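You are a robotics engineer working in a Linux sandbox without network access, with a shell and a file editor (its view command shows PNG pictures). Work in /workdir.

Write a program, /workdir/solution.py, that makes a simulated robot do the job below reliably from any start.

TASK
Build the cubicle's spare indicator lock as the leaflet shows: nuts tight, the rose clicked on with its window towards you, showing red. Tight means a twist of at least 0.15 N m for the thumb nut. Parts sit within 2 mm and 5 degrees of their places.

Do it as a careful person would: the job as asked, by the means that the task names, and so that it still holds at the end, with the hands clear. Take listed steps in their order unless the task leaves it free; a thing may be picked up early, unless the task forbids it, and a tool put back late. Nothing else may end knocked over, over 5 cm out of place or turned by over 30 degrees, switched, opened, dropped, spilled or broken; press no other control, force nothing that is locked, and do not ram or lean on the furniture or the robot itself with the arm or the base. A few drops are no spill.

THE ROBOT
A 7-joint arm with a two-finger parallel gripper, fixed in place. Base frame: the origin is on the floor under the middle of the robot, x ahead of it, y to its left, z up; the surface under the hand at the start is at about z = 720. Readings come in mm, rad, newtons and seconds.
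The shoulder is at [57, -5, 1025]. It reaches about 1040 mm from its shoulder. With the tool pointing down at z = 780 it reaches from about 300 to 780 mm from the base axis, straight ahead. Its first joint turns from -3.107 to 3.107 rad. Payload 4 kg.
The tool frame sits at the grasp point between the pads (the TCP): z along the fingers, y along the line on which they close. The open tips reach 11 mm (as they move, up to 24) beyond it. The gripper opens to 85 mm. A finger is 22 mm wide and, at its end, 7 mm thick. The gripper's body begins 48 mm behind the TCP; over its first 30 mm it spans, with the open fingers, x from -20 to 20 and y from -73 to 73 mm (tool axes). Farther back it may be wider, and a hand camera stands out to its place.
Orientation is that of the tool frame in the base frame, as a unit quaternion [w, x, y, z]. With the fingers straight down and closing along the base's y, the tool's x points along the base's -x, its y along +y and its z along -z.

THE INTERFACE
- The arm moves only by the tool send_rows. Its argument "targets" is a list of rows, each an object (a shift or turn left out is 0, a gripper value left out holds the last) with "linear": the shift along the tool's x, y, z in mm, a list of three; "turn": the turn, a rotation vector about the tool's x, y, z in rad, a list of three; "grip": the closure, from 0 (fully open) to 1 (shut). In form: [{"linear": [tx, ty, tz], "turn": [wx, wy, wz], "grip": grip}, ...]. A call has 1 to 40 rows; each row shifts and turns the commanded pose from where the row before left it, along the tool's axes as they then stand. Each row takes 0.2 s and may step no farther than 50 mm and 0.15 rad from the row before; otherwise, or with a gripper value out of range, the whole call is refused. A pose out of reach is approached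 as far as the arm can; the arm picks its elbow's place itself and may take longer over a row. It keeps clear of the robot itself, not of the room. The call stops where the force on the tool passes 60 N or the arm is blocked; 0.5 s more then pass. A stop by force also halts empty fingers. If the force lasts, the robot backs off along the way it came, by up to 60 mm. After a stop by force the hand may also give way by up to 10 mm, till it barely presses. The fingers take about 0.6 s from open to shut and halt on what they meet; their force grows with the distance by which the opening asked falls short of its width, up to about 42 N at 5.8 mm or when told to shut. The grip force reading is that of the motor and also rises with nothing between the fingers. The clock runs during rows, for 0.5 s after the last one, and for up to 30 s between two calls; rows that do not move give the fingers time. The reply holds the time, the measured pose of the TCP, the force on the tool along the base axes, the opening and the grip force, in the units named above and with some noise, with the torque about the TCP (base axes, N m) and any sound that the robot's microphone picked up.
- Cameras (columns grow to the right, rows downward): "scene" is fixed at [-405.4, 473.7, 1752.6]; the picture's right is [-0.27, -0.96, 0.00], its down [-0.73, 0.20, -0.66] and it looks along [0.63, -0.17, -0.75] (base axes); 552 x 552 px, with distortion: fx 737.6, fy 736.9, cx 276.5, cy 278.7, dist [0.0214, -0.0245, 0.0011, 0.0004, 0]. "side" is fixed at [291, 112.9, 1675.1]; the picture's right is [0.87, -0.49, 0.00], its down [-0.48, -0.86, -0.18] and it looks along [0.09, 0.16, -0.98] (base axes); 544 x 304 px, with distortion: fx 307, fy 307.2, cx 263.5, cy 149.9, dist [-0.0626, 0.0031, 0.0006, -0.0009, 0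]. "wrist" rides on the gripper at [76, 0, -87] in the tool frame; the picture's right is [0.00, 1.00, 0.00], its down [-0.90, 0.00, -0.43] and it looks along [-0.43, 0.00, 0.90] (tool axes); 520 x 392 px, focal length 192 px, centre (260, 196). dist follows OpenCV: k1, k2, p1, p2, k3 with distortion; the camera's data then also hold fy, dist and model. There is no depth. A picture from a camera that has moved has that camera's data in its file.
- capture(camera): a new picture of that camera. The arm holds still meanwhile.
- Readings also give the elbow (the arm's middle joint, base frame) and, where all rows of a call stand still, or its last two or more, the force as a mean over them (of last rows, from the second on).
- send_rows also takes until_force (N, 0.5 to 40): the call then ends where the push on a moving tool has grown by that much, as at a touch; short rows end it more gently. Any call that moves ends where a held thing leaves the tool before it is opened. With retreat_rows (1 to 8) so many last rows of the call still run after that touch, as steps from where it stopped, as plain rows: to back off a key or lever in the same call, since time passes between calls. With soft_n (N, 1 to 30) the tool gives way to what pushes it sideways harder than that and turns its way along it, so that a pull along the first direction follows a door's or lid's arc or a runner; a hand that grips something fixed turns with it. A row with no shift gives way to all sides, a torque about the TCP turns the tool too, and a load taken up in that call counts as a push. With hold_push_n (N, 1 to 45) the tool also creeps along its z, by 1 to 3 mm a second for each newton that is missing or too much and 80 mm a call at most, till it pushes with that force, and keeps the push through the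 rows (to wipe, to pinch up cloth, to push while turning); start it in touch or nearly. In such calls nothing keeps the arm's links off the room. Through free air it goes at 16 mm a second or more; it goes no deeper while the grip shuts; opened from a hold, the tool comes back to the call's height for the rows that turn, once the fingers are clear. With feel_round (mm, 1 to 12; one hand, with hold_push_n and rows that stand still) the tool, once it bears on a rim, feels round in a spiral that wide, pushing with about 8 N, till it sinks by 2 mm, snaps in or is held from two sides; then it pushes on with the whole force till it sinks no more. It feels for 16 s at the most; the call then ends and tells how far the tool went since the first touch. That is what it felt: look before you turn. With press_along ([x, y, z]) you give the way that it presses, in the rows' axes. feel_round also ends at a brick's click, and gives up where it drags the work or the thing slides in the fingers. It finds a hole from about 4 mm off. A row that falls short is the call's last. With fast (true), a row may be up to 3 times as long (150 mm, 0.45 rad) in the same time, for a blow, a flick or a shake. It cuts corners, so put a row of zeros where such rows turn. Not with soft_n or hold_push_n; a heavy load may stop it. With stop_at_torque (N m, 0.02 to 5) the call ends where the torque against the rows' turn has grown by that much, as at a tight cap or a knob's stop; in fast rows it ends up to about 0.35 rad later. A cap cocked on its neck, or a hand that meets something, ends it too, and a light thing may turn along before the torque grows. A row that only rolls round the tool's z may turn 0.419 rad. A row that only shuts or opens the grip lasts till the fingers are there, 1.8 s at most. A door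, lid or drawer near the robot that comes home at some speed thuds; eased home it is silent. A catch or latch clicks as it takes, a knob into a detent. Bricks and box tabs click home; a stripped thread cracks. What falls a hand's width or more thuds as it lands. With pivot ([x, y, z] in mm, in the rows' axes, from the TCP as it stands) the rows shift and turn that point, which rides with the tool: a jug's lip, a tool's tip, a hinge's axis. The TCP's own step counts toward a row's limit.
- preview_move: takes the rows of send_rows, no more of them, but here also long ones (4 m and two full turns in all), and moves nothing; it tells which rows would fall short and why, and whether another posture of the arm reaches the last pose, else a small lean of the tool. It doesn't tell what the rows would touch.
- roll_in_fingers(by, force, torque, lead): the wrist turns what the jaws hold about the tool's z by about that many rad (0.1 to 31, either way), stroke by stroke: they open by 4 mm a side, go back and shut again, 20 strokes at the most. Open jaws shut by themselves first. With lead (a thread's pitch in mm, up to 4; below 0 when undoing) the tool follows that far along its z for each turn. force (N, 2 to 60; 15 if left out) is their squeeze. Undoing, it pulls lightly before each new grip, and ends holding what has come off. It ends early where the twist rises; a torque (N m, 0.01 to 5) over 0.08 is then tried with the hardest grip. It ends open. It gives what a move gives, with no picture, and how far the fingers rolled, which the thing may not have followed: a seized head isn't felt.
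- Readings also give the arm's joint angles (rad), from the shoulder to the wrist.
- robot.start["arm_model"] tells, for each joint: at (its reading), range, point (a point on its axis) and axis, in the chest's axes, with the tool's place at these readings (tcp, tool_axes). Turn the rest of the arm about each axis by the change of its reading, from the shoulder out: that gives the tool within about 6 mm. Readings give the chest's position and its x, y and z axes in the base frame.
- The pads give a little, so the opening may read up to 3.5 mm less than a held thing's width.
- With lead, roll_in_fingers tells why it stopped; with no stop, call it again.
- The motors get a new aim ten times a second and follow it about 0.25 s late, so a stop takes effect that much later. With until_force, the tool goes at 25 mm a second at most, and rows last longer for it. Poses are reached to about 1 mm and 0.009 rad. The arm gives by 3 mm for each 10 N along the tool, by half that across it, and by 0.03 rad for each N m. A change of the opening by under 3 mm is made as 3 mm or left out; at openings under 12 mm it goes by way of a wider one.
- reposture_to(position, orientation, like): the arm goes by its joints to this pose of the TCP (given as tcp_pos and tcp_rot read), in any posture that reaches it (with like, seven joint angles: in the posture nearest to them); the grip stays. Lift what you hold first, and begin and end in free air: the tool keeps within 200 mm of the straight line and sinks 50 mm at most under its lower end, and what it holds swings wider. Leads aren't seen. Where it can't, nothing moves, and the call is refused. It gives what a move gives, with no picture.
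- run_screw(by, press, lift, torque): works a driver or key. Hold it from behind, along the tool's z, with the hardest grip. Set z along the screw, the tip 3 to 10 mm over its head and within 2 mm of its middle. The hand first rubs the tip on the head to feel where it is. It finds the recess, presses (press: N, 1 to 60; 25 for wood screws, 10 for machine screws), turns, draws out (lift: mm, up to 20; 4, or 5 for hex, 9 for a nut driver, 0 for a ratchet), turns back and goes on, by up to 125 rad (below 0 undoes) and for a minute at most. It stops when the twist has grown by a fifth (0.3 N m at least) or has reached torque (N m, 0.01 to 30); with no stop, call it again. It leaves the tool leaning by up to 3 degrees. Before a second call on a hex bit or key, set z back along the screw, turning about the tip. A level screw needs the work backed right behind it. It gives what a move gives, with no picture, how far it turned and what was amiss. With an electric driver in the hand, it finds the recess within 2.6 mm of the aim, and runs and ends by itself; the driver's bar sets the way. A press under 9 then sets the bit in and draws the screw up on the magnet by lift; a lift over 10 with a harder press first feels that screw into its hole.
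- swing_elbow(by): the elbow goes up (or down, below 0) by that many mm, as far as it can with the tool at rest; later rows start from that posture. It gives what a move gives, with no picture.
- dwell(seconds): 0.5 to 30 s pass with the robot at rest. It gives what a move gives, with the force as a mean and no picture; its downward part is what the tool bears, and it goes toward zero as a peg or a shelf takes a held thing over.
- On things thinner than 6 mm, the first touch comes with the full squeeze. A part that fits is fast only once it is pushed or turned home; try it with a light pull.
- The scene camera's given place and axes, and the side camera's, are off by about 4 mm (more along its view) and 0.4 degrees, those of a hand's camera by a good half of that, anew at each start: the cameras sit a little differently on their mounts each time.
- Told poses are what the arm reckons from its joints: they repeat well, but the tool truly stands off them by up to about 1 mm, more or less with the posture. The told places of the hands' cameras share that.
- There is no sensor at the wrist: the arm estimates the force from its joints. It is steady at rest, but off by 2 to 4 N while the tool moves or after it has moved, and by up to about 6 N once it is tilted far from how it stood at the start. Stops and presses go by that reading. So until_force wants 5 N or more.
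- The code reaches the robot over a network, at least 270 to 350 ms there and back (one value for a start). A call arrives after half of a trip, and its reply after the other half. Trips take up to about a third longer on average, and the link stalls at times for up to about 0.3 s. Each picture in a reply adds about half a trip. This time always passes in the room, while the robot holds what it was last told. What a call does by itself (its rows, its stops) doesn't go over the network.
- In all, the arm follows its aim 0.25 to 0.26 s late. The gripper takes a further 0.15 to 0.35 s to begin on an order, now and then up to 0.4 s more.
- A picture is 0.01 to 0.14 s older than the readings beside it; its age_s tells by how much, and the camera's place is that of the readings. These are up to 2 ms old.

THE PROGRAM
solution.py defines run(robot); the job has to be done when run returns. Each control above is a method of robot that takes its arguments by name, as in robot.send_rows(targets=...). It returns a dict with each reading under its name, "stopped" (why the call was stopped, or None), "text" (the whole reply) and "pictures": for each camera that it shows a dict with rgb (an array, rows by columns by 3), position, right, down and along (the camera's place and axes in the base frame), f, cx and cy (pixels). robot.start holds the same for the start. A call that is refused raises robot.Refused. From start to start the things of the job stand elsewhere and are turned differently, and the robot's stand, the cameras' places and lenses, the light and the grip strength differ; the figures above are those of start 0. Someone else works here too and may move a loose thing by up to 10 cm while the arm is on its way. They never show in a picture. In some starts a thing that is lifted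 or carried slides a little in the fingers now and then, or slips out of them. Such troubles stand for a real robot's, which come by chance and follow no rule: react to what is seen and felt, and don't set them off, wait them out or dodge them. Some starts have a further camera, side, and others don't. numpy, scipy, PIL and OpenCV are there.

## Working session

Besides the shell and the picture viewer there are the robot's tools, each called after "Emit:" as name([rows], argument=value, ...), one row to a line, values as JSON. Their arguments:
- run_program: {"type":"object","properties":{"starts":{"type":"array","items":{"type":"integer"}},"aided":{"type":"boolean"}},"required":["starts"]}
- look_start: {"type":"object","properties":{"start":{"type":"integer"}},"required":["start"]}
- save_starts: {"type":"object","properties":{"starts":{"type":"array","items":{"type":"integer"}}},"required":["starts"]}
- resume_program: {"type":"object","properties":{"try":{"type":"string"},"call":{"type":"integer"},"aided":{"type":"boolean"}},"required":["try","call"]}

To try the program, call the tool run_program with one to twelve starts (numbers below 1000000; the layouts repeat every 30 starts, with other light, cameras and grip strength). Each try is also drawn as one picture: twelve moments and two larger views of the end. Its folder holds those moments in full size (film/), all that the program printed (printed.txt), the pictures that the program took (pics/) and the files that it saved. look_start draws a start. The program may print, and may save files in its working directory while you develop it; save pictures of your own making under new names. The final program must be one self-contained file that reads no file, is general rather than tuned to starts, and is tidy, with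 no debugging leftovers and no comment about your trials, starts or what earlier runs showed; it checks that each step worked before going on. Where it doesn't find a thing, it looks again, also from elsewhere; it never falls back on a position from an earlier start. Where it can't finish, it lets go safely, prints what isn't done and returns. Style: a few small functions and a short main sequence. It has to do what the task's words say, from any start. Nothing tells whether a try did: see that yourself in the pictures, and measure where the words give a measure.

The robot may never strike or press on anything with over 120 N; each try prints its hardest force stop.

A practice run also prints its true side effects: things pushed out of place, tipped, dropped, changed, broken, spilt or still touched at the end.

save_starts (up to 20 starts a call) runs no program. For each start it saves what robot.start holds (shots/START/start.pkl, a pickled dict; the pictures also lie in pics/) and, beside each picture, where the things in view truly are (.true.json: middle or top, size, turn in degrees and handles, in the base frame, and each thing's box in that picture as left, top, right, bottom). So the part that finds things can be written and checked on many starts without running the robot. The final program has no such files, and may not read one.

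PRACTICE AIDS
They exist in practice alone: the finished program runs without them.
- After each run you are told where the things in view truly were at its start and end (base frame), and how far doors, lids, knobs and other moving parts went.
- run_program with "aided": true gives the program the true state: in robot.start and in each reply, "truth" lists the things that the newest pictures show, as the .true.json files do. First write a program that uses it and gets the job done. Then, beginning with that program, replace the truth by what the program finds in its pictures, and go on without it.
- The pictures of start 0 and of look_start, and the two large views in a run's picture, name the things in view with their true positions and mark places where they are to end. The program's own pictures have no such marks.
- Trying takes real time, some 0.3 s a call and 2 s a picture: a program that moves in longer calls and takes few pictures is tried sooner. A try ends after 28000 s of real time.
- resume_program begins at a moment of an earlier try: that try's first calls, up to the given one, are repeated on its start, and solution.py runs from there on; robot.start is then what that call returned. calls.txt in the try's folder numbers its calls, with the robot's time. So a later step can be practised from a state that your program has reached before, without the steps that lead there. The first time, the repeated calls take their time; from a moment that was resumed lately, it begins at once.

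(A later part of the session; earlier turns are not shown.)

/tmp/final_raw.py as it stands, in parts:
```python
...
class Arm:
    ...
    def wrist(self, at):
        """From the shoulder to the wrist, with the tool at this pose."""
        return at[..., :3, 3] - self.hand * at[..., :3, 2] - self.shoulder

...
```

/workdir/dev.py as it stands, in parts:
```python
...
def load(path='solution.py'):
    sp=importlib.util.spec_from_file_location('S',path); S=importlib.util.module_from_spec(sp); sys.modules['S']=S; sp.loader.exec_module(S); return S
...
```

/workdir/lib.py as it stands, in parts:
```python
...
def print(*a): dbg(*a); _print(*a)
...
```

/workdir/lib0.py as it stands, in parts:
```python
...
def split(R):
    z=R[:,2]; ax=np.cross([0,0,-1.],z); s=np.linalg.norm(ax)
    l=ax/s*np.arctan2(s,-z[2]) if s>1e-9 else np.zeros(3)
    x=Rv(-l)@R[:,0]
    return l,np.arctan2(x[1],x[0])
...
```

```bash
cd /workdir && ls runs/033_start230 runs/033_start230/film | head -40; for s in 230 231 232 233 234 235 236 237 238 239; do echo "== $s"; grep -n -i "roll_in" runs/033_start$s/calls.txt | cut -c1-260; done; head -5 runs/033_start230/calls.txt | cut -c1-300
```

```text
runs/033_start230:
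calls.txt
film
film.png
pics
printed.txt
solution.py

runs/033_start230/film:
00_0s.png
01_26s.png
02_84s.png
03_152s.png
04_203s.png
05_314s.png
06_404s.png
07_561s.png
08_697s.png
09_958s.png
10_1373s.png
11_1448s.png
== 230
279:279 792.4 s roll_in_fingers
285:285 863.7 s roll_in_fingers
289:289 904.2 s roll_in_fingers
357:357 1108.5 s roll_in_fingers
361:361 1176.2 s roll_in_fingers
368:368 1229.5 s roll_in_fingers
== 231
202:202 571.2 s roll_in_fingers
206:206 639.6 s roll_in_fingers
210:210 688.0 s roll_in_fingers
255:255 837.6 s roll_in_fingers
260:260 907.8 s roll_in_fingers
264:264 957.0 s roll_in_fingers
== 232
201:201 566.4 s roll_in_fingers
207:207 637.5 s roll_in_fingers
212:212 689.7 s roll_in_fingers
257:257 859.4 s roll_in_fingers
262:262 929.9 s roll_in_fingers
266:266 977.8 s roll_in_fingers
== 233
237:237 658.7 s roll_in_fingers
241:241 726.7 s roll_in_fingers
245:245 774.5 s roll_in_fingers
289:289 917.7 s roll_in_fingers
294:294 987.2 s roll_in_fingers
299:299 1029.0 s roll_in_fingers
== 234
311:311 920.2 s roll_in_fingers
316:316 989.7 s roll_in_fingers
321:321 1039.4 s roll_in_fingers
378:378 1218.6 s roll_in_fingers
383:383 1288.5 s roll_in_fingers
387:387 1348.3 s roll_in_fingers
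== 235
202:202 581.3 s roll_in_fingers
207:207 651.7 s roll_in_fingers
212:212 701.5 s roll_in_fingers
260:260 862.1 s roll_in_fingers
264:264 930.4 s roll_in_fingers
269:269 980.0 s roll_in_fingers
== 236
242:242 720.8 s roll_in_fingers
248:248 792.1 s roll_in_fingers
255:255 845.3 s roll_in_fingers
302:302 992.5 s roll_in_fingers
307:307 1061.9 s roll_in_fingers
311:311 1110.9 s roll_in_fingers
== 237
197:197 587.9 s roll_in_fingers
201:201 656.5 s roll_in_fingers
205:205 704.7 s roll_in_fingers
252:252 879.6 s roll_in_fingers
257:257 949.6 s roll_in_fingers
262:262 1001.8 s roll_in_fingers
== 238
200:200 568.0 s roll_in_fingers
204:204 636.3 s roll_in_fingers
209:209 685.1 s roll_in_fingers
255:255 837.2 s roll_in_fingers
261:261 908.2 s roll_in_fingers
265:265 958.8 s roll_in_fingers
== 239
191:191 577.4 s roll_in_fingers
196:196 647.1 s roll_in_fingers
201:201 697.8 s roll_in_fingers
247:247 853.7 s roll_in_fingers
251:251 922.2 s roll_in_fingers
255:255 970.4 s roll_in_fingers
1 6.5 s send_rows
2 7.0 s capture
3 11.8 s send_rows
4 12.1 s capture
5 14.3 s send_rows
```

View /workdir/runs/033_start234/film.png

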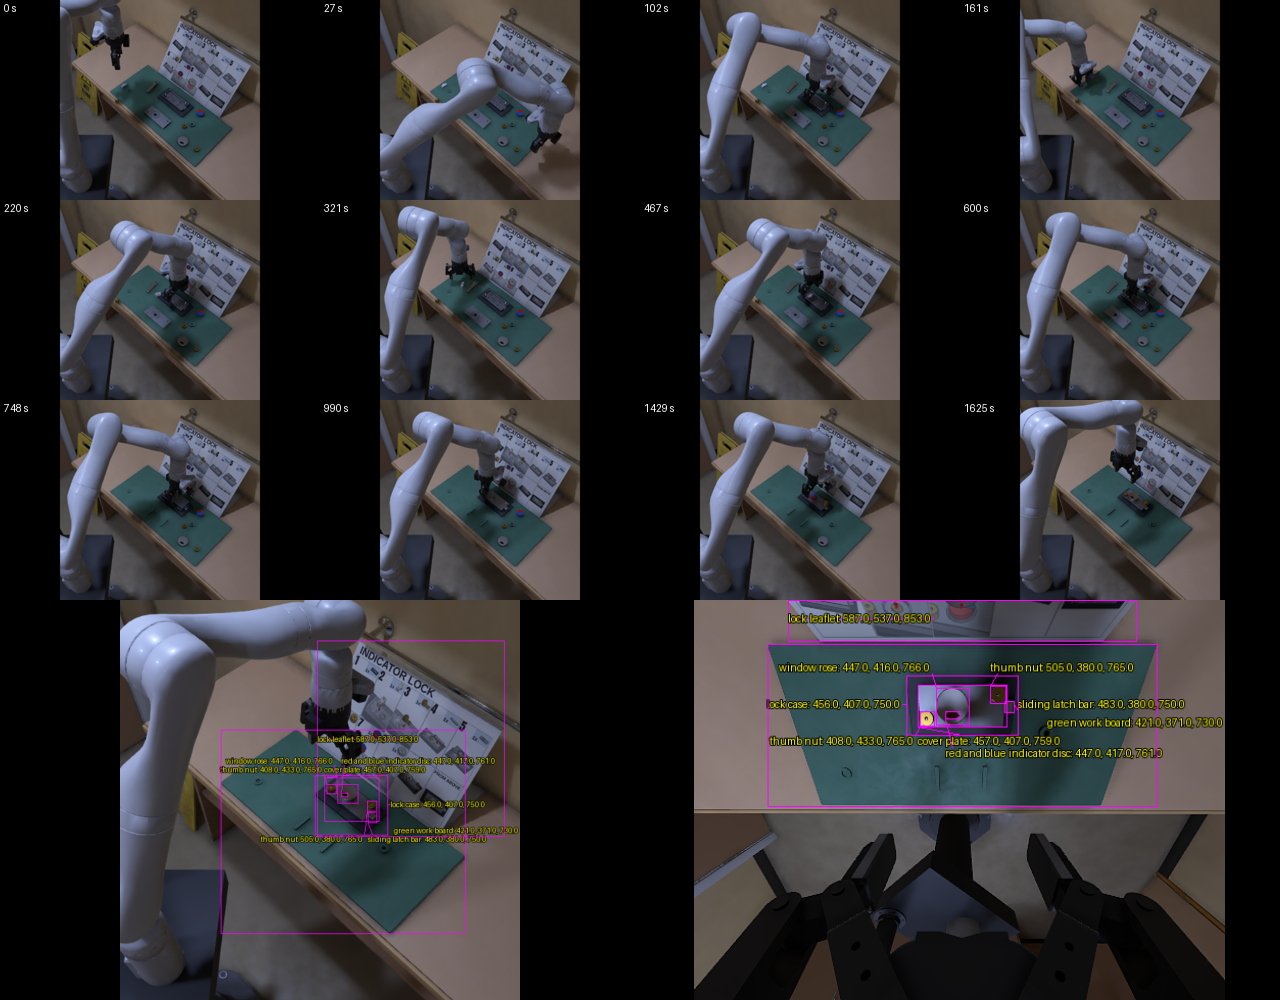

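```bash
cd /workdir && cat > endm.py <<'EOF'
import sys,glob,numpy as np
from PIL import Image, ImageDraw
ims=[]
for d in sys.argv[1:]:
    fs=sorted(glob.glob(f'runs/{d}/pics/*wrist.png'))
    row=[]
    for f in fs[-3:][::2]:
        im=Image.open(f).convert('RGB').crop((150,100,370,270)).resize((330,255),Image.LANCZOS)
        a=np.asarray(im).astype(float); a=(a/np.percentile(a,99)).clip(0,1)**0.75*255
        im=Image.fromarray(a.astype('uint8')); ImageDraw.Draw(im).text((4,4),d,fill='yellow'); ims.append(im)
W=4; H=(len(ims)+W-1)//W
m=Image.new('RGB',(330*W,255*H))
for i,im in enumerate(ims): m.paste(im,(330*(i%W),255*(i//W)))
m.save('v/end.png')
EOF
python endm.py $(cd runs; ls -d 033_start*); cat runs/033_start230/printed.txt; ls runs/033_start230/pics | tail -3
```

```text
Trouble: the move ended early: stopped in row 3: the held thing left the tool; the commanded pose is now the measured one.
Trouble: the crank hub has slid in the fingers.
The lock is assembled.
511_wrist.png
513_wrist.json
513_wrist.png
```

View /workdir/v/end.png

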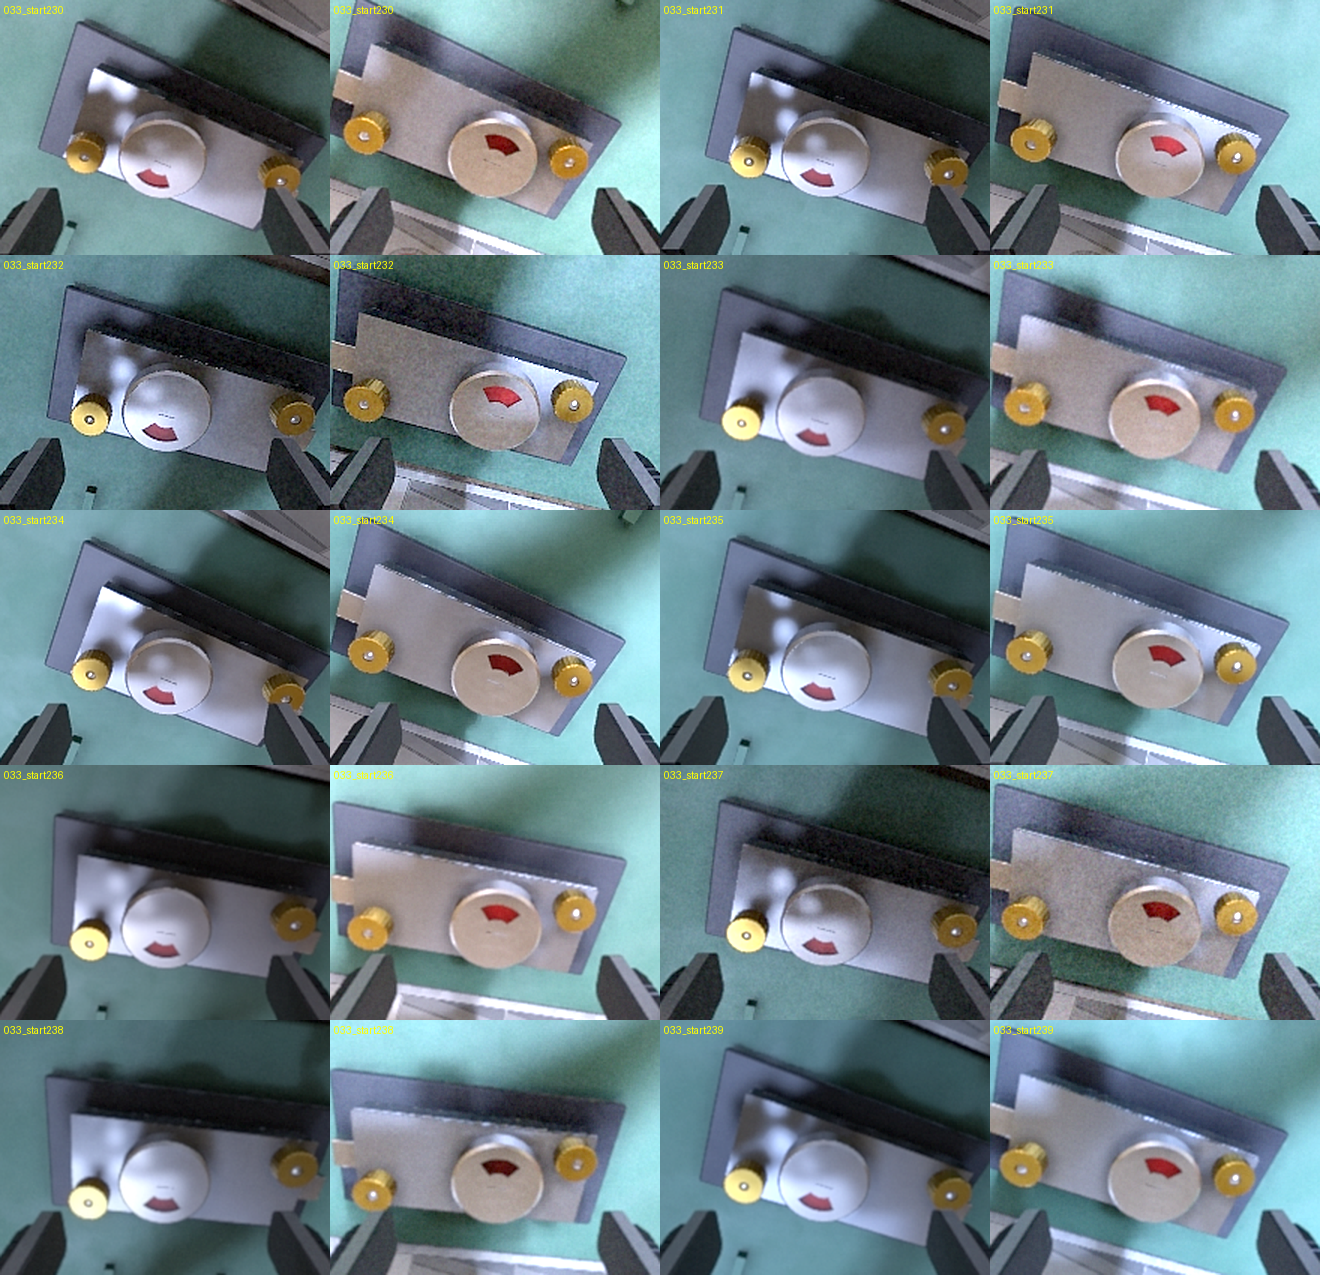

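```bash
cd /workdir && cat > meas.py <<'EOF'
import numpy as np
# case xy, block, hub, bar, cover, disc, nut, nut, rose  (x,y,z,yaw) as reported at the end
E={230:[(421,371),(397,395,749,-45),(415,377,752,-44),(447,345,750,-45),(421,371,759,-45),(411,382,761,-44),(372,397,765),(470,345,765),(411,381,766,-45)],
231:[(562,442),(538,466,749,-46),(556,448,752,-46),(588,416,750,-45),(562,443,759,-45),(552,453,761,-46),(513,469,765),(611,416,765),(552,453,766,-45)],
232:[(633,442),(609,466,749,-45),(627,448,752,-45),(659,416,750,-45),(632,443,759,-45),(623,452,761,-45),(584,468,765),(681,416,765),(622,452,766,-46)],
233:[(456,336),(433,359,749,-45),(451,341,752,-45),(483,309,750,-45),(457,336,759,-45),(447,346,761,-44),(407,362,765),(505,310,765),(447,346,766,-46)],
234:[(456,407),(433,430,749,-45),(451,412,752,-46),(483,380,750,-45),(457,407,759,-45),(447,417,761,-46),(408,433,765),(505,380,765),(447,416,766,-45)],
235:[(527,407),(503,430,749,-45),(521,413,752,-44),(553,380,750,-45),(527,407,759,-45),(516,417,761,-44),(478,433,765),(575,381,765),(517,417,766,-46)],
236:[(597,336),(574,360,749,-45),(592,342,752,-44),(625,310,750,-45),(598,336,759,-45),(588,346,761,-44),(549,362,765),(646,310,765),(588,346,766,-45)],
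237:[(562,371),(538,395,749,-45),(557,377,752,-45),(589,344,750,-45),(563,371,759,-45),(552,381,761,-45),(513,397,765),(611,345,765),(553,381,766,-44)],
238:[(633,300),(609,324,749,-46),(627,306,752,-44),(659,274,750,-45),(633,301,759,-45),(623,310,761,-43),(584,327,765),(681,274,765),(623,311,766,-45)],
239:[(491,372),(468,395,749,-45),(486,377,752,-46),(518,345,750,-45),(491,372,759,-45),(481,382,761,-45),(443,398,765),(540,345,765),(482,382,766,-45)]}
nom=[(-36+2.725,0),(-14+5.725,0),(37.75-.125,0),(0,0),(-14,0),(-53,-16),(53,16),(-14,0)]
c=np.sqrt(.5); R=np.array([[c,-c],[c,c]])
for s,e in E.items():
    d=[np.linalg.norm(R@(np.array(p[:2])-e[0])-n) for p,n in zip(e[1:],nom)]
    print(s,np.round(d,1),'max yaw',max(abs(p[3]+45) for p in e[1:] if len(p)==4))
EOF
python meas.py; grep -h "rolled" runs/032_start*/dbg.txt | cut -c1-130 | sed 's/ [0-9.]* \[.*//' | awk '{$2="";print}' | sort | uniq -c | sort -rn | head -20
```

```text
230 [0.7 0.2 0.9 0.  1.1 0.3 0.3 0.1] max yaw 1
231 [0.7 0.2 0.9 1.  1.1 0.9 0.3 1.1] max yaw 1
232 [0.7 0.2 0.9 1.4 0.1 0.3 0.8 1.1] max yaw 1
233 [0.7 1.2 0.6 1.  0.9 0.3 0.3 0.9] max yaw 1
234 [0.7 1.2 0.6 1.  0.9 0.8 0.9 1.3] max yaw 1
235 [0.7 0.2 0.7 0.  1.1 0.3 0.8 0.1] max yaw 1
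236 [0.7 0.9 1.5 1.  0.9 0.8 0.3 0.9] max yaw 1
237 [0.7 0.9 0.6 1.  0.1 0.3 0.3 0.9] max yaw 1
238 [0.7 0.2 0.9 1.  0.1 0.9 0.8 1.1] max yaw 2
239 [0.7 1.2 0.6 0.  0.1 0.8 0.9 0.9] max yaw 1
     44 rolled  None
     22 rolled  the twist at the wrist rose to the torque asked for
```

```bash
cd /workdir && python - <<'EOF'
import pickle,glob,re,collections
c=collections.Counter()
for d in sorted(glob.glob('runs/032_start*'))[:11]:
    try: L=pickle.load(open(d+'/calls.pkl','rb'))
    except Exception as e: print(d,e); continue
    for x in L:
        s=str(x)
        if 'roll_in_fingers' in s[:60] and ('twist' in s):
            c[re.sub(r'[-0-9.]+','N',' | '.join(l for l in s.split('\\n') if 'twist' in l or 'rolled' in l))[-420:]]+=1
            last=s
for k,v in c.most_common(5): print(v,k,'\n')
print(last[:2000])
EOF
```

```text
runs/032_start215 [Errno 2] No such file or directory: 'runs/032_start215/calls.pkl'
20  N, 'torque': N}, N, {'stopped': 'the twist at the wrist rose to the torque asked for', 'time': N, 'tcp_pos': [N, N, N], 'tcp_rot': [N, N, N, N], 'force': [N, N, N], 'mean force': [N, N, N], 'moment': [N, N, N], 'finger_gap': N, 'finger_force': N, 'joint angles': [N, N, N, N, N, N, N], 'elbow': [N, N, N], 'chest position': [N, N, N], 'chest axes': [[N, N, N], [N, N, N], [N, N, N]], 'fingers rolled': N, 'strokes': N}) 

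(272, 'roll_in_fingers', {'by': 15, 'lead': 1.0, 'force': 20, 'torque': 0.23}, 0, {'stopped': 'the twist at the wrist rose to the torque asked for', 'time': 1096.2, 'tcp_pos': [610.4, 485.3, 785.8], 'tcp_rot': [-0.008, 0.922, 0.387, 0.019], 'force': [0.0, -1.5, 0.2], 'mean force': [-0.06, -1.54, 0.28], 'moment': [0.11, -0.11, 0.07], 'finger_gap': 31.3, 'finger_force': 0.1, 'joint angles': [0.714, 1.33, -0.044, 0.339, 0.04, 1.433, 0.066], 'elbow': [372.1, 262.9, 1125.0], 'chest position': [-0.1, -0.1, 1024.7], 'chest axes': [[1.0, 0.0, 0.0], [0.0, 1.0, 0.0], [0.0, 0.0, 1.0]], 'fingers rolled': 8.203, 'strokes': 5})
```

Emit:
run_program(starts=[240,241,242,243,244,245,246,247,248,249])

```text
start 240: the program ran to its end; ended at 1244 s after 368 calls; force stops 0; side effects: none; picture: runs/034_start240/film.png
truly, at the start (base frame, mm): click block middle [564.0, 341.0, 735.0], turned -56.0 degrees; crank hub middle [175.0, 469.0, 738.0], turned 157.0 degrees; sliding latch bar middle [343.0, 476.0, 736.0], turned -115.0 degrees; cover plate middle [368.0, 318.0, 739.0], turned -45.0 degrees; red and blue indicator disc middle [448.0, 144.0, 729.0], turned 164.0 degrees; thumb nut middle [486.0, 249.0, 735.0], turned -132.0 degrees; thumb nut middle [530.0, 133.0, 735.0], turned -64.0 degrees; window rose middle [550.0, 226.0, 736.0], turned 126.0 degrees; green work board middle [421.0, 371.0, 730.0], turned -45.0 degrees; lock case middle [456.0, 407.0, 750.0], turned -45.0 degrees
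truly, at the end (base frame, mm): click block middle [432.0, 430.0, 749.0], turned -45.0 degrees; crank hub middle [451.0, 412.0, 752.0], turned -43.0 degrees; sliding latch bar middle [483.0, 380.0, 750.0], turned -44.0 degrees; cover plate middle [456.0, 407.0, 759.0], turned -44.0 degrees; red and blue indicator disc middle [446.0, 416.0, 761.0], turned -44.0 degrees; thumb nut middle [505.0, 380.0, 765.0], turned 46.0 degrees; thumb nut middle [407.0, 432.0, 765.0], turned -96.0 degrees; window rose middle [446.0, 417.0, 766.0], turned -45.0 degrees; lock case middle [456.0, 406.0, 750.0], turned -45.0 degrees; green work board middle [421.0, 371.0, 730.0], turned -45.0 degrees; lock leaflet middle [587.0, 537.0, 853.0], turned -45.0 degrees
The lock is assembled.

start 241: the program ran to its end; ended at 1165 s after 357 calls; force stops 0; side effects: none; picture: runs/034_start241/film.png
truly, at the start (base frame, mm): click block middle [382.0, 496.0, 735.0], turned -109.0 degrees; crank hub middle [321.0, 623.0, 738.0], turned -11.0 degrees; sliding latch bar middle [424.0, 636.0, 736.0], turned -35.0 degrees; cover plate middle [474.0, 424.0, 739.0], turned -45.0 degrees; red and blue indicator disc middle [633.0, 317.0, 738.0], turned 173.0 degrees; thumb nut middle [670.0, 287.0, 735.0], turned -43.0 degrees; thumb nut middle [557.0, 267.0, 735.0], turned -133.0 degrees; window rose middle [740.0, 382.0, 736.0], turned 45.0 degrees
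truly, at the end (base frame, mm): click block middle [539.0, 536.0, 749.0], turned -46.0 degrees; crank hub middle [557.0, 519.0, 752.0], turned -43.0 degrees; sliding latch bar middle [589.0, 486.0, 750.0], turned -45.0 degrees; cover plate middle [562.0, 513.0, 759.0], turned -45.0 degrees; red and blue indicator disc middle [553.0, 523.0, 761.0], turned -44.0 degrees; thumb nut middle [611.0, 486.0, 765.0], turned -125.0 degrees; thumb nut middle [513.0, 539.0, 765.0], turned 136.0 degrees; window rose middle [552.0, 523.0, 766.0], turned -46.0 degrees; lock case middle [562.0, 513.0, 750.0], turned -45.0 degrees; green work board middle [527.0, 477.0, 730.0], turned -45.0 degrees; lock leaflet middle [693.0, 643.0, 853.0], turned -45.0 degrees
The lock is assembled.

start 242: the program ran to its end; ended at 1326 s after 422 calls; force stops 0; side effects: none; picture: runs/034_start242/film.png
truly, at the start (base frame, mm): click block middle [314.0, 416.0, 735.0], turned 49.0 degrees; crank hub middle [372.0, 330.0, 738.0], turned 157.0 degrees; sliding latch bar middle [387.0, 405.0, 736.0], turned 132.0 degrees; cover plate middle [474.0, 283.0, 739.0], turned -45.0 degrees; red and blue indicator disc middle [434.0, 232.0, 729.0], turned 54.0 degrees; thumb nut middle [561.0, 275.0, 735.0], turned 125.0 degrees; thumb nut middle [677.0, 175.0, 735.0], turned -130.0 degrees; window rose middle [630.0, 50.0, 734.0], turned -13.0 degrees
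truly, at the end (base frame, mm): click block middle [538.0, 395.0, 749.0], turned -45.0 degrees; crank hub middle [556.0, 377.0, 752.0], turned -45.0 degrees; sliding latch bar middle [589.0, 345.0, 750.0], turned -45.0 degrees; cover plate middle [562.0, 372.0, 759.0], turned -45.0 degrees; red and blue indicator disc middle [552.0, 382.0, 761.0], turned -44.0 degrees; thumb nut middle [611.0, 345.0, 765.0], turned 159.0 degrees; thumb nut middle [513.0, 397.0, 765.0], turned 121.0 degrees; window rose middle [552.0, 382.0, 766.0], turned -45.0 degrees; lock case middle [562.0, 371.0, 750.0], turned -45.0 degrees; green work board middle [527.0, 336.0, 730.0], turned -45.0 degrees; lock leaflet middle [693.0, 502.0, 853.0], turned -45.0 degrees
Trouble: the disc has slid in the fingers.
The lock is assembled.

start 243: the program ran to its end; ended at 1873 s after 523 calls; force stops 0; side effects: none; picture: runs/034_start243/film.png
truly, at the start (base frame, mm): click block middle [278.0, 378.0, 732.0], turned -68.0 degrees; crank hub middle [230.0, 416.0, 727.0], turned 102.0 degrees; sliding latch bar middle [447.0, 468.0, 736.0], turned 118.0 degrees; cover plate middle [474.0, 283.0, 739.0], turned -45.0 degrees; red and blue indicator disc middle [684.0, 161.0, 738.0], turned -55.0 degrees; thumb nut middle [325.0, 326.0, 730.0], turned 131.0 degrees; thumb nut middle [488.0, 187.0, 735.0], turned -13.0 degrees; window rose middle [683.0, 313.0, 736.0], turned -134.0 degrees; green work board middle [527.0, 336.0, 730.0], turned -45.0 degrees; lock case middle [562.0, 371.0, 750.0], turned -45.0 degrees; lock leaflet middle [688.0, 512.0, 853.0], turned -46.0 degrees
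truly, at the end (base frame, mm): click block middle [539.0, 394.0, 749.0], turned -45.0 degrees; crank hub middle [557.0, 377.0, 752.0], turned -44.0 degrees; sliding latch bar middle [590.0, 345.0, 750.0], turned -45.0 degrees; cover plate middle [563.0, 371.0, 759.0], turned -45.0 degrees; red and blue indicator disc middle [553.0, 382.0, 761.0], turned -44.0 degrees; thumb nut middle [611.0, 345.0, 765.0], turned 89.0 degrees; thumb nut middle [514.0, 397.0, 765.0], turned -130.0 degrees; window rose middle [553.0, 381.0, 766.0], turned -45.0 degrees; lock case middle [563.0, 371.0, 750.0], turned -45.0 degrees; green work board middle [527.0, 336.0, 730.0], turned -45.0 degrees; lock leaflet middle [688.0, 512.0, 853.0], turned -46.0 degrees
Trouble: the move ended early: out of reach.
The lock is assembled.

start 244: the program ran to its end; ended at 1386 s after 451 calls; force stops 0; side effects: none; picture: runs/034_start244/film.png
truly, at the start (base frame, mm): click block middle [292.0, 599.0, 735.0], turned -33.0 degrees; crank hub middle [215.0, 463.0, 738.0], turned 66.0 degrees; sliding latch bar middle [298.0, 473.0, 736.0], turned 117.0 degrees; cover plate middle [368.0, 318.0, 739.0], turned -45.0 degrees; red and blue indicator disc middle [426.0, 229.0, 738.0], turned -138.0 degrees; thumb nut middle [514.0, 78.0, 731.0], turned 56.0 degrees; thumb nut middle [482.0, 171.0, 735.0], turned -98.0 degrees; window rose middle [588.0, 215.0, 736.0], turned 174.0 degrees; green work board middle [421.0, 371.0, 730.0], turned -45.0 degrees; lock case middle [456.0, 407.0, 750.0], turned -45.0 degrees
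truly, at the end (base frame, mm): click block middle [433.0, 430.0, 749.0], turned -46.0 degrees; crank hub middle [451.0, 412.0, 752.0], turned -46.0 degrees; sliding latch bar middle [483.0, 380.0, 750.0], turned -45.0 degrees; cover plate middle [457.0, 406.0, 759.0], turned -45.0 degrees; red and blue indicator disc middle [447.0, 417.0, 761.0], turned -46.0 degrees; thumb nut middle [505.0, 380.0, 765.0], turned -22.0 degrees; thumb nut middle [408.0, 433.0, 765.0], turned 127.0 degrees; window rose middle [448.0, 416.0, 766.0], turned -46.0 degrees; lock case middle [457.0, 407.0, 750.0], turned -45.0 degrees; green work board middle [421.0, 371.0, 730.0], turned -45.0 degrees; lock leaflet middle [606.0, 523.0, 853.0], turned -46.0 degrees
Trouble: the move ended early: stopped in row 5: the held thing left the tool; the commanded pose is now the measured one.
The lock is assembled.

start 245: the program ran to its end; ended at 1644 s after 528 calls; force stops 0; side effects: none; picture: runs/034_start245/film.png
truly, at the start (base frame, mm): click block middle [465.0, 221.0, 735.0], turned 138.0 degrees; crank hub middle [284.0, 486.0, 738.0], turned 110.0 degrees; sliding latch bar middle [358.0, 475.0, 736.0], turned -54.0 degrees; cover plate middle [403.0, 283.0, 739.0], turned -45.0 degrees; red and blue indicator disc middle [508.0, 183.0, 738.0], turned -13.0 degrees; thumb nut middle [583.0, 178.0, 735.0], turned -89.0 degrees; thumb nut middle [545.0, 100.0, 735.0], turned 93.0 degrees; window rose middle [602.0, 255.0, 736.0], turned 39.0 degrees; lock case middle [491.0, 371.0, 750.0], turned -45.0 degrees; green work board middle [456.0, 336.0, 730.0], turned -45.0 degrees; lock leaflet middle [539.0, 596.0, 853.0], turned -45.0 degrees
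truly, at the end (base frame, mm): click block middle [468.0, 395.0, 749.0], turned -44.0 degrees; crank hub middle [486.0, 377.0, 752.0], turned -45.0 degrees; sliding latch bar middle [519.0, 345.0, 750.0], turned -45.0 degrees; cover plate middle [491.0, 372.0, 759.0], turned -45.0 degrees; red and blue indicator disc middle [482.0, 381.0, 761.0], turned -45.0 degrees; thumb nut middle [541.0, 346.0, 765.0], turned -93.0 degrees; thumb nut middle [443.0, 397.0, 765.0], turned -79.0 degrees; window rose middle [481.0, 382.0, 766.0], turned -45.0 degrees; lock case middle [492.0, 371.0, 750.0], turned -45.0 degrees; green work board middle [456.0, 336.0, 730.0], turned -45.0 degrees; lock leaflet middle [539.0, 596.0, 853.0], turned -45.0 degrees
Trouble: the move ended early: stopped in row 3: the held thing left the tool; the commanded pose is now the measured one.
Trouble: the rose does not go in.
The lock is assembled.

start 246: the program ran to its end; ended at 1315 s after 398 calls; force stops 0; side effects: none; picture: runs/034_start246/film.png
truly, at the start (base frame, mm): click block middle [247.0, 411.0, 735.0], turned 109.0 degrees; crank hub middle [321.0, 254.0, 727.0], turned -34.0 degrees; sliding latch bar middle [352.0, 506.0, 736.0], turned -86.0 degrees; cover plate middle [368.0, 318.0, 739.0], turned -45.0 degrees; red and blue indicator disc middle [401.0, 210.0, 738.0], turned 58.0 degrees; thumb nut middle [195.0, 416.0, 735.0], turned -132.0 degrees; thumb nut middle [448.0, 255.0, 735.0], turned 101.0 degrees; window rose middle [593.0, 336.0, 736.0], turned -47.0 degrees; green work board middle [421.0, 371.0, 730.0], turned -45.0 degrees; lock case middle [456.0, 407.0, 750.0], turned -45.0 degrees
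truly, at the end (base frame, mm): click block middle [432.0, 430.0, 749.0], turned -44.0 degrees; crank hub middle [451.0, 413.0, 752.0], turned -45.0 degrees; sliding latch bar middle [483.0, 380.0, 750.0], turned -45.0 degrees; cover plate middle [457.0, 407.0, 759.0], turned -45.0 degrees; red and blue indicator disc middle [447.0, 417.0, 761.0], turned -45.0 degrees; thumb nut middle [407.0, 433.0, 765.0], turned -17.0 degrees; thumb nut middle [505.0, 381.0, 765.0], turned 86.0 degrees; window rose middle [447.0, 417.0, 766.0], turned -45.0 degrees; lock case middle [456.0, 407.0, 750.0], turned -45.0 degrees; green work board middle [421.0, 371.0, 730.0], turned -45.0 degrees; lock leaflet middle [587.0, 537.0, 853.0], turned -45.0 degrees
The lock is assembled.

start 247: the program ran to its end; ended at 1702 s after 571 calls; force stops 0; side effects: none; picture: runs/034_start247/film.png
truly, at the start (base frame, mm): click block middle [419.0, 495.0, 735.0], turned -88.0 degrees; crank hub middle [564.0, 466.0, 738.0], turned 69.0 degrees; sliding latch bar middle [465.0, 440.0, 736.0], turned -139.0 degrees; cover plate middle [544.0, 283.0, 739.0], turned -45.0 degrees; red and blue indicator disc middle [450.0, 344.0, 738.0], turned -57.0 degrees; thumb nut middle [588.0, 159.0, 735.0], turned 114.0 degrees; thumb nut middle [685.0, 199.0, 735.0], turned 83.0 degrees; window rose middle [677.0, 74.0, 736.0], turned 48.0 degrees
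truly, at the end (base frame, mm): click block middle [609.0, 395.0, 749.0], turned -46.0 degrees; crank hub middle [628.0, 377.0, 752.0], turned -46.0 degrees; sliding latch bar middle [659.0, 345.0, 750.0], turned -46.0 degrees; cover plate middle [633.0, 372.0, 759.0], turned -45.0 degrees; red and blue indicator disc middle [623.0, 381.0, 761.0], turned -44.0 degrees; thumb nut middle [584.0, 398.0, 765.0], turned -39.0 degrees; thumb nut middle [682.0, 345.0, 765.0], turned 130.0 degrees; window rose middle [623.0, 382.0, 766.0], turned -45.0 degrees; lock case middle [633.0, 371.0, 750.0], turned -45.0 degrees; green work board middle [598.0, 336.0, 730.0], turned -45.0 degrees; lock leaflet middle [763.0, 502.0, 853.0], turned -45.0 degrees
Trouble: the crank hub has slid in the fingers.
Trouble: the move ended early: stopped in row 13: the held thing left the tool; the commanded pose is now the measured one.
Trouble: the move ended early: stopped in row 11: the held thing left the tool; the commanded pose is now the measured one.
Trouble: the move ended early: stopped in row 3: the held thing left the tool; the commanded pose is now the measured one.
The lock is assembled.

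start 248: the program ran to its end; ended at 1580 s after 489 calls; force stops 0; side effects: none; picture: runs/034_start248/film.png
truly, at the start (base frame, mm): click block middle [483.0, 123.0, 735.0], turned 131.0 degrees; crank hub middle [374.0, -114.0, 738.0], turned 116.0 degrees; sliding latch bar middle [558.0, 69.0, 736.0], turned 38.0 degrees; cover plate middle [435.0, -85.0, 739.0], turned -90.0 degrees; red and blue indicator disc middle [419.0, 51.0, 738.0], turned 148.0 degrees; thumb nut middle [362.0, -248.0, 730.0], turned 65.0 degrees; thumb nut middle [581.0, -265.0, 735.0], turned 31.0 degrees; window rose middle [498.0, -320.0, 736.0], turned -152.0 degrees; lock case middle [560.0, -85.0, 750.0], turned -90.0 degrees; green work board middle [510.0, -85.0, 730.0], turned -90.0 degrees; lock leaflet middle [745.0, -85.0, 853.0], turned -90.0 degrees
truly, at the end (base frame, mm): click block middle [559.0, -52.0, 749.0], turned -89.0 degrees; crank hub middle [560.0, -77.0, 752.0], turned -89.0 degrees; sliding latch bar middle [560.0, -123.0, 750.0], turned -89.0 degrees; cover plate middle [560.0, -86.0, 759.0], turned -89.0 degrees; red and blue indicator disc middle [560.0, -71.0, 761.0], turned -89.0 degrees; thumb nut middle [576.0, -138.0, 765.0], turned -87.0 degrees; thumb nut middle [543.0, -32.0, 765.0], turned -129.0 degrees; window rose middle [560.0, -72.0, 766.0], turned -89.0 degrees; lock case middle [559.0, -85.0, 750.0], turned -89.0 degrees; green work board middle [510.0, -85.0, 730.0], turned -90.0 degrees; lock leaflet middle [745.0, -85.0, 853.0], turned -90.0 degrees
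Trouble: the latch bar is not where it was.
Trouble: the move ended early: stopped in row 7: the held thing left the tool; the commanded pose is now the measured one.
The lock is assembled.

start 249: the program ran to its end; ended at 1584 s after 477 calls; force stops 0; side effects: none; picture: runs/034_start249/film.png
truly, at the start (base frame, mm): click block middle [314.0, 359.0, 735.0], turned -108.0 degrees; crank hub middle [357.0, 254.0, 738.0], turned -113.0 degrees; sliding latch bar middle [421.0, 361.0, 736.0], turned -77.0 degrees; cover plate middle [509.0, 177.0, 739.0], turned -45.0 degrees; red and blue indicator disc middle [715.0, 171.0, 738.0], turned 133.0 degrees; thumb nut middle [433.0, 256.0, 735.0], turned 2.0 degrees; thumb nut middle [641.0, 149.0, 735.0], turned 166.0 degrees; window rose middle [713.0, 36.0, 736.0], turned -31.0 degrees; green work board middle [562.0, 230.0, 730.0], turned -45.0 degrees; lock case middle [597.0, 265.0, 750.0], turned -45.0 degrees
truly, at the end (base frame, mm): click block middle [541.0, 250.0, 749.0], turned -25.0 degrees; crank hub middle [563.0, 240.0, 752.0], turned -22.0 degrees; sliding latch bar middle [604.0, 220.0, 750.0], turned -25.0 degrees; cover plate middle [565.0, 301.0, 739.0], turned -25.0 degrees; red and blue indicator disc middle [713.0, 169.0, 738.0], turned 133.0 degrees; thumb nut middle [430.0, 253.0, 735.0], turned 2.0 degrees; thumb nut middle [639.0, 146.0, 735.0], turned 167.0 degrees; window rose middle [712.0, 34.0, 736.0], turned -31.0 degrees; lock case middle [571.0, 236.0, 750.0], turned -25.0 degrees; green work board middle [560.0, 227.0, 730.0], turned -45.0 degrees; lock leaflet middle [740.0, 395.0, 853.0], turned -45.0 degrees
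Trouble: the click block has slid in the fingers.
Trouble: the move ended early: stopped in row 1: the held thing left the tool; the commanded pose is now the measured one.
Trouble: the cover has caught on something.
Trouble: the cover has caught on something.
Trouble: the cover has caught on something.
Trouble: the case is not where it was.
Trouble: the cover has caught on something.
Trouble: the cover has caught on something.
Trouble: the cover has caught on something.
Trouble: the case is not where it was.
Trouble: the cover has caught on something.
Trouble: the cover has caught on something.
Trouble: the cover has caught on something.
Trouble: the cover has caught on something.
Trouble: the cover has caught on something.
Not fitted: cover, left nut, right nut, disc, rose.
```

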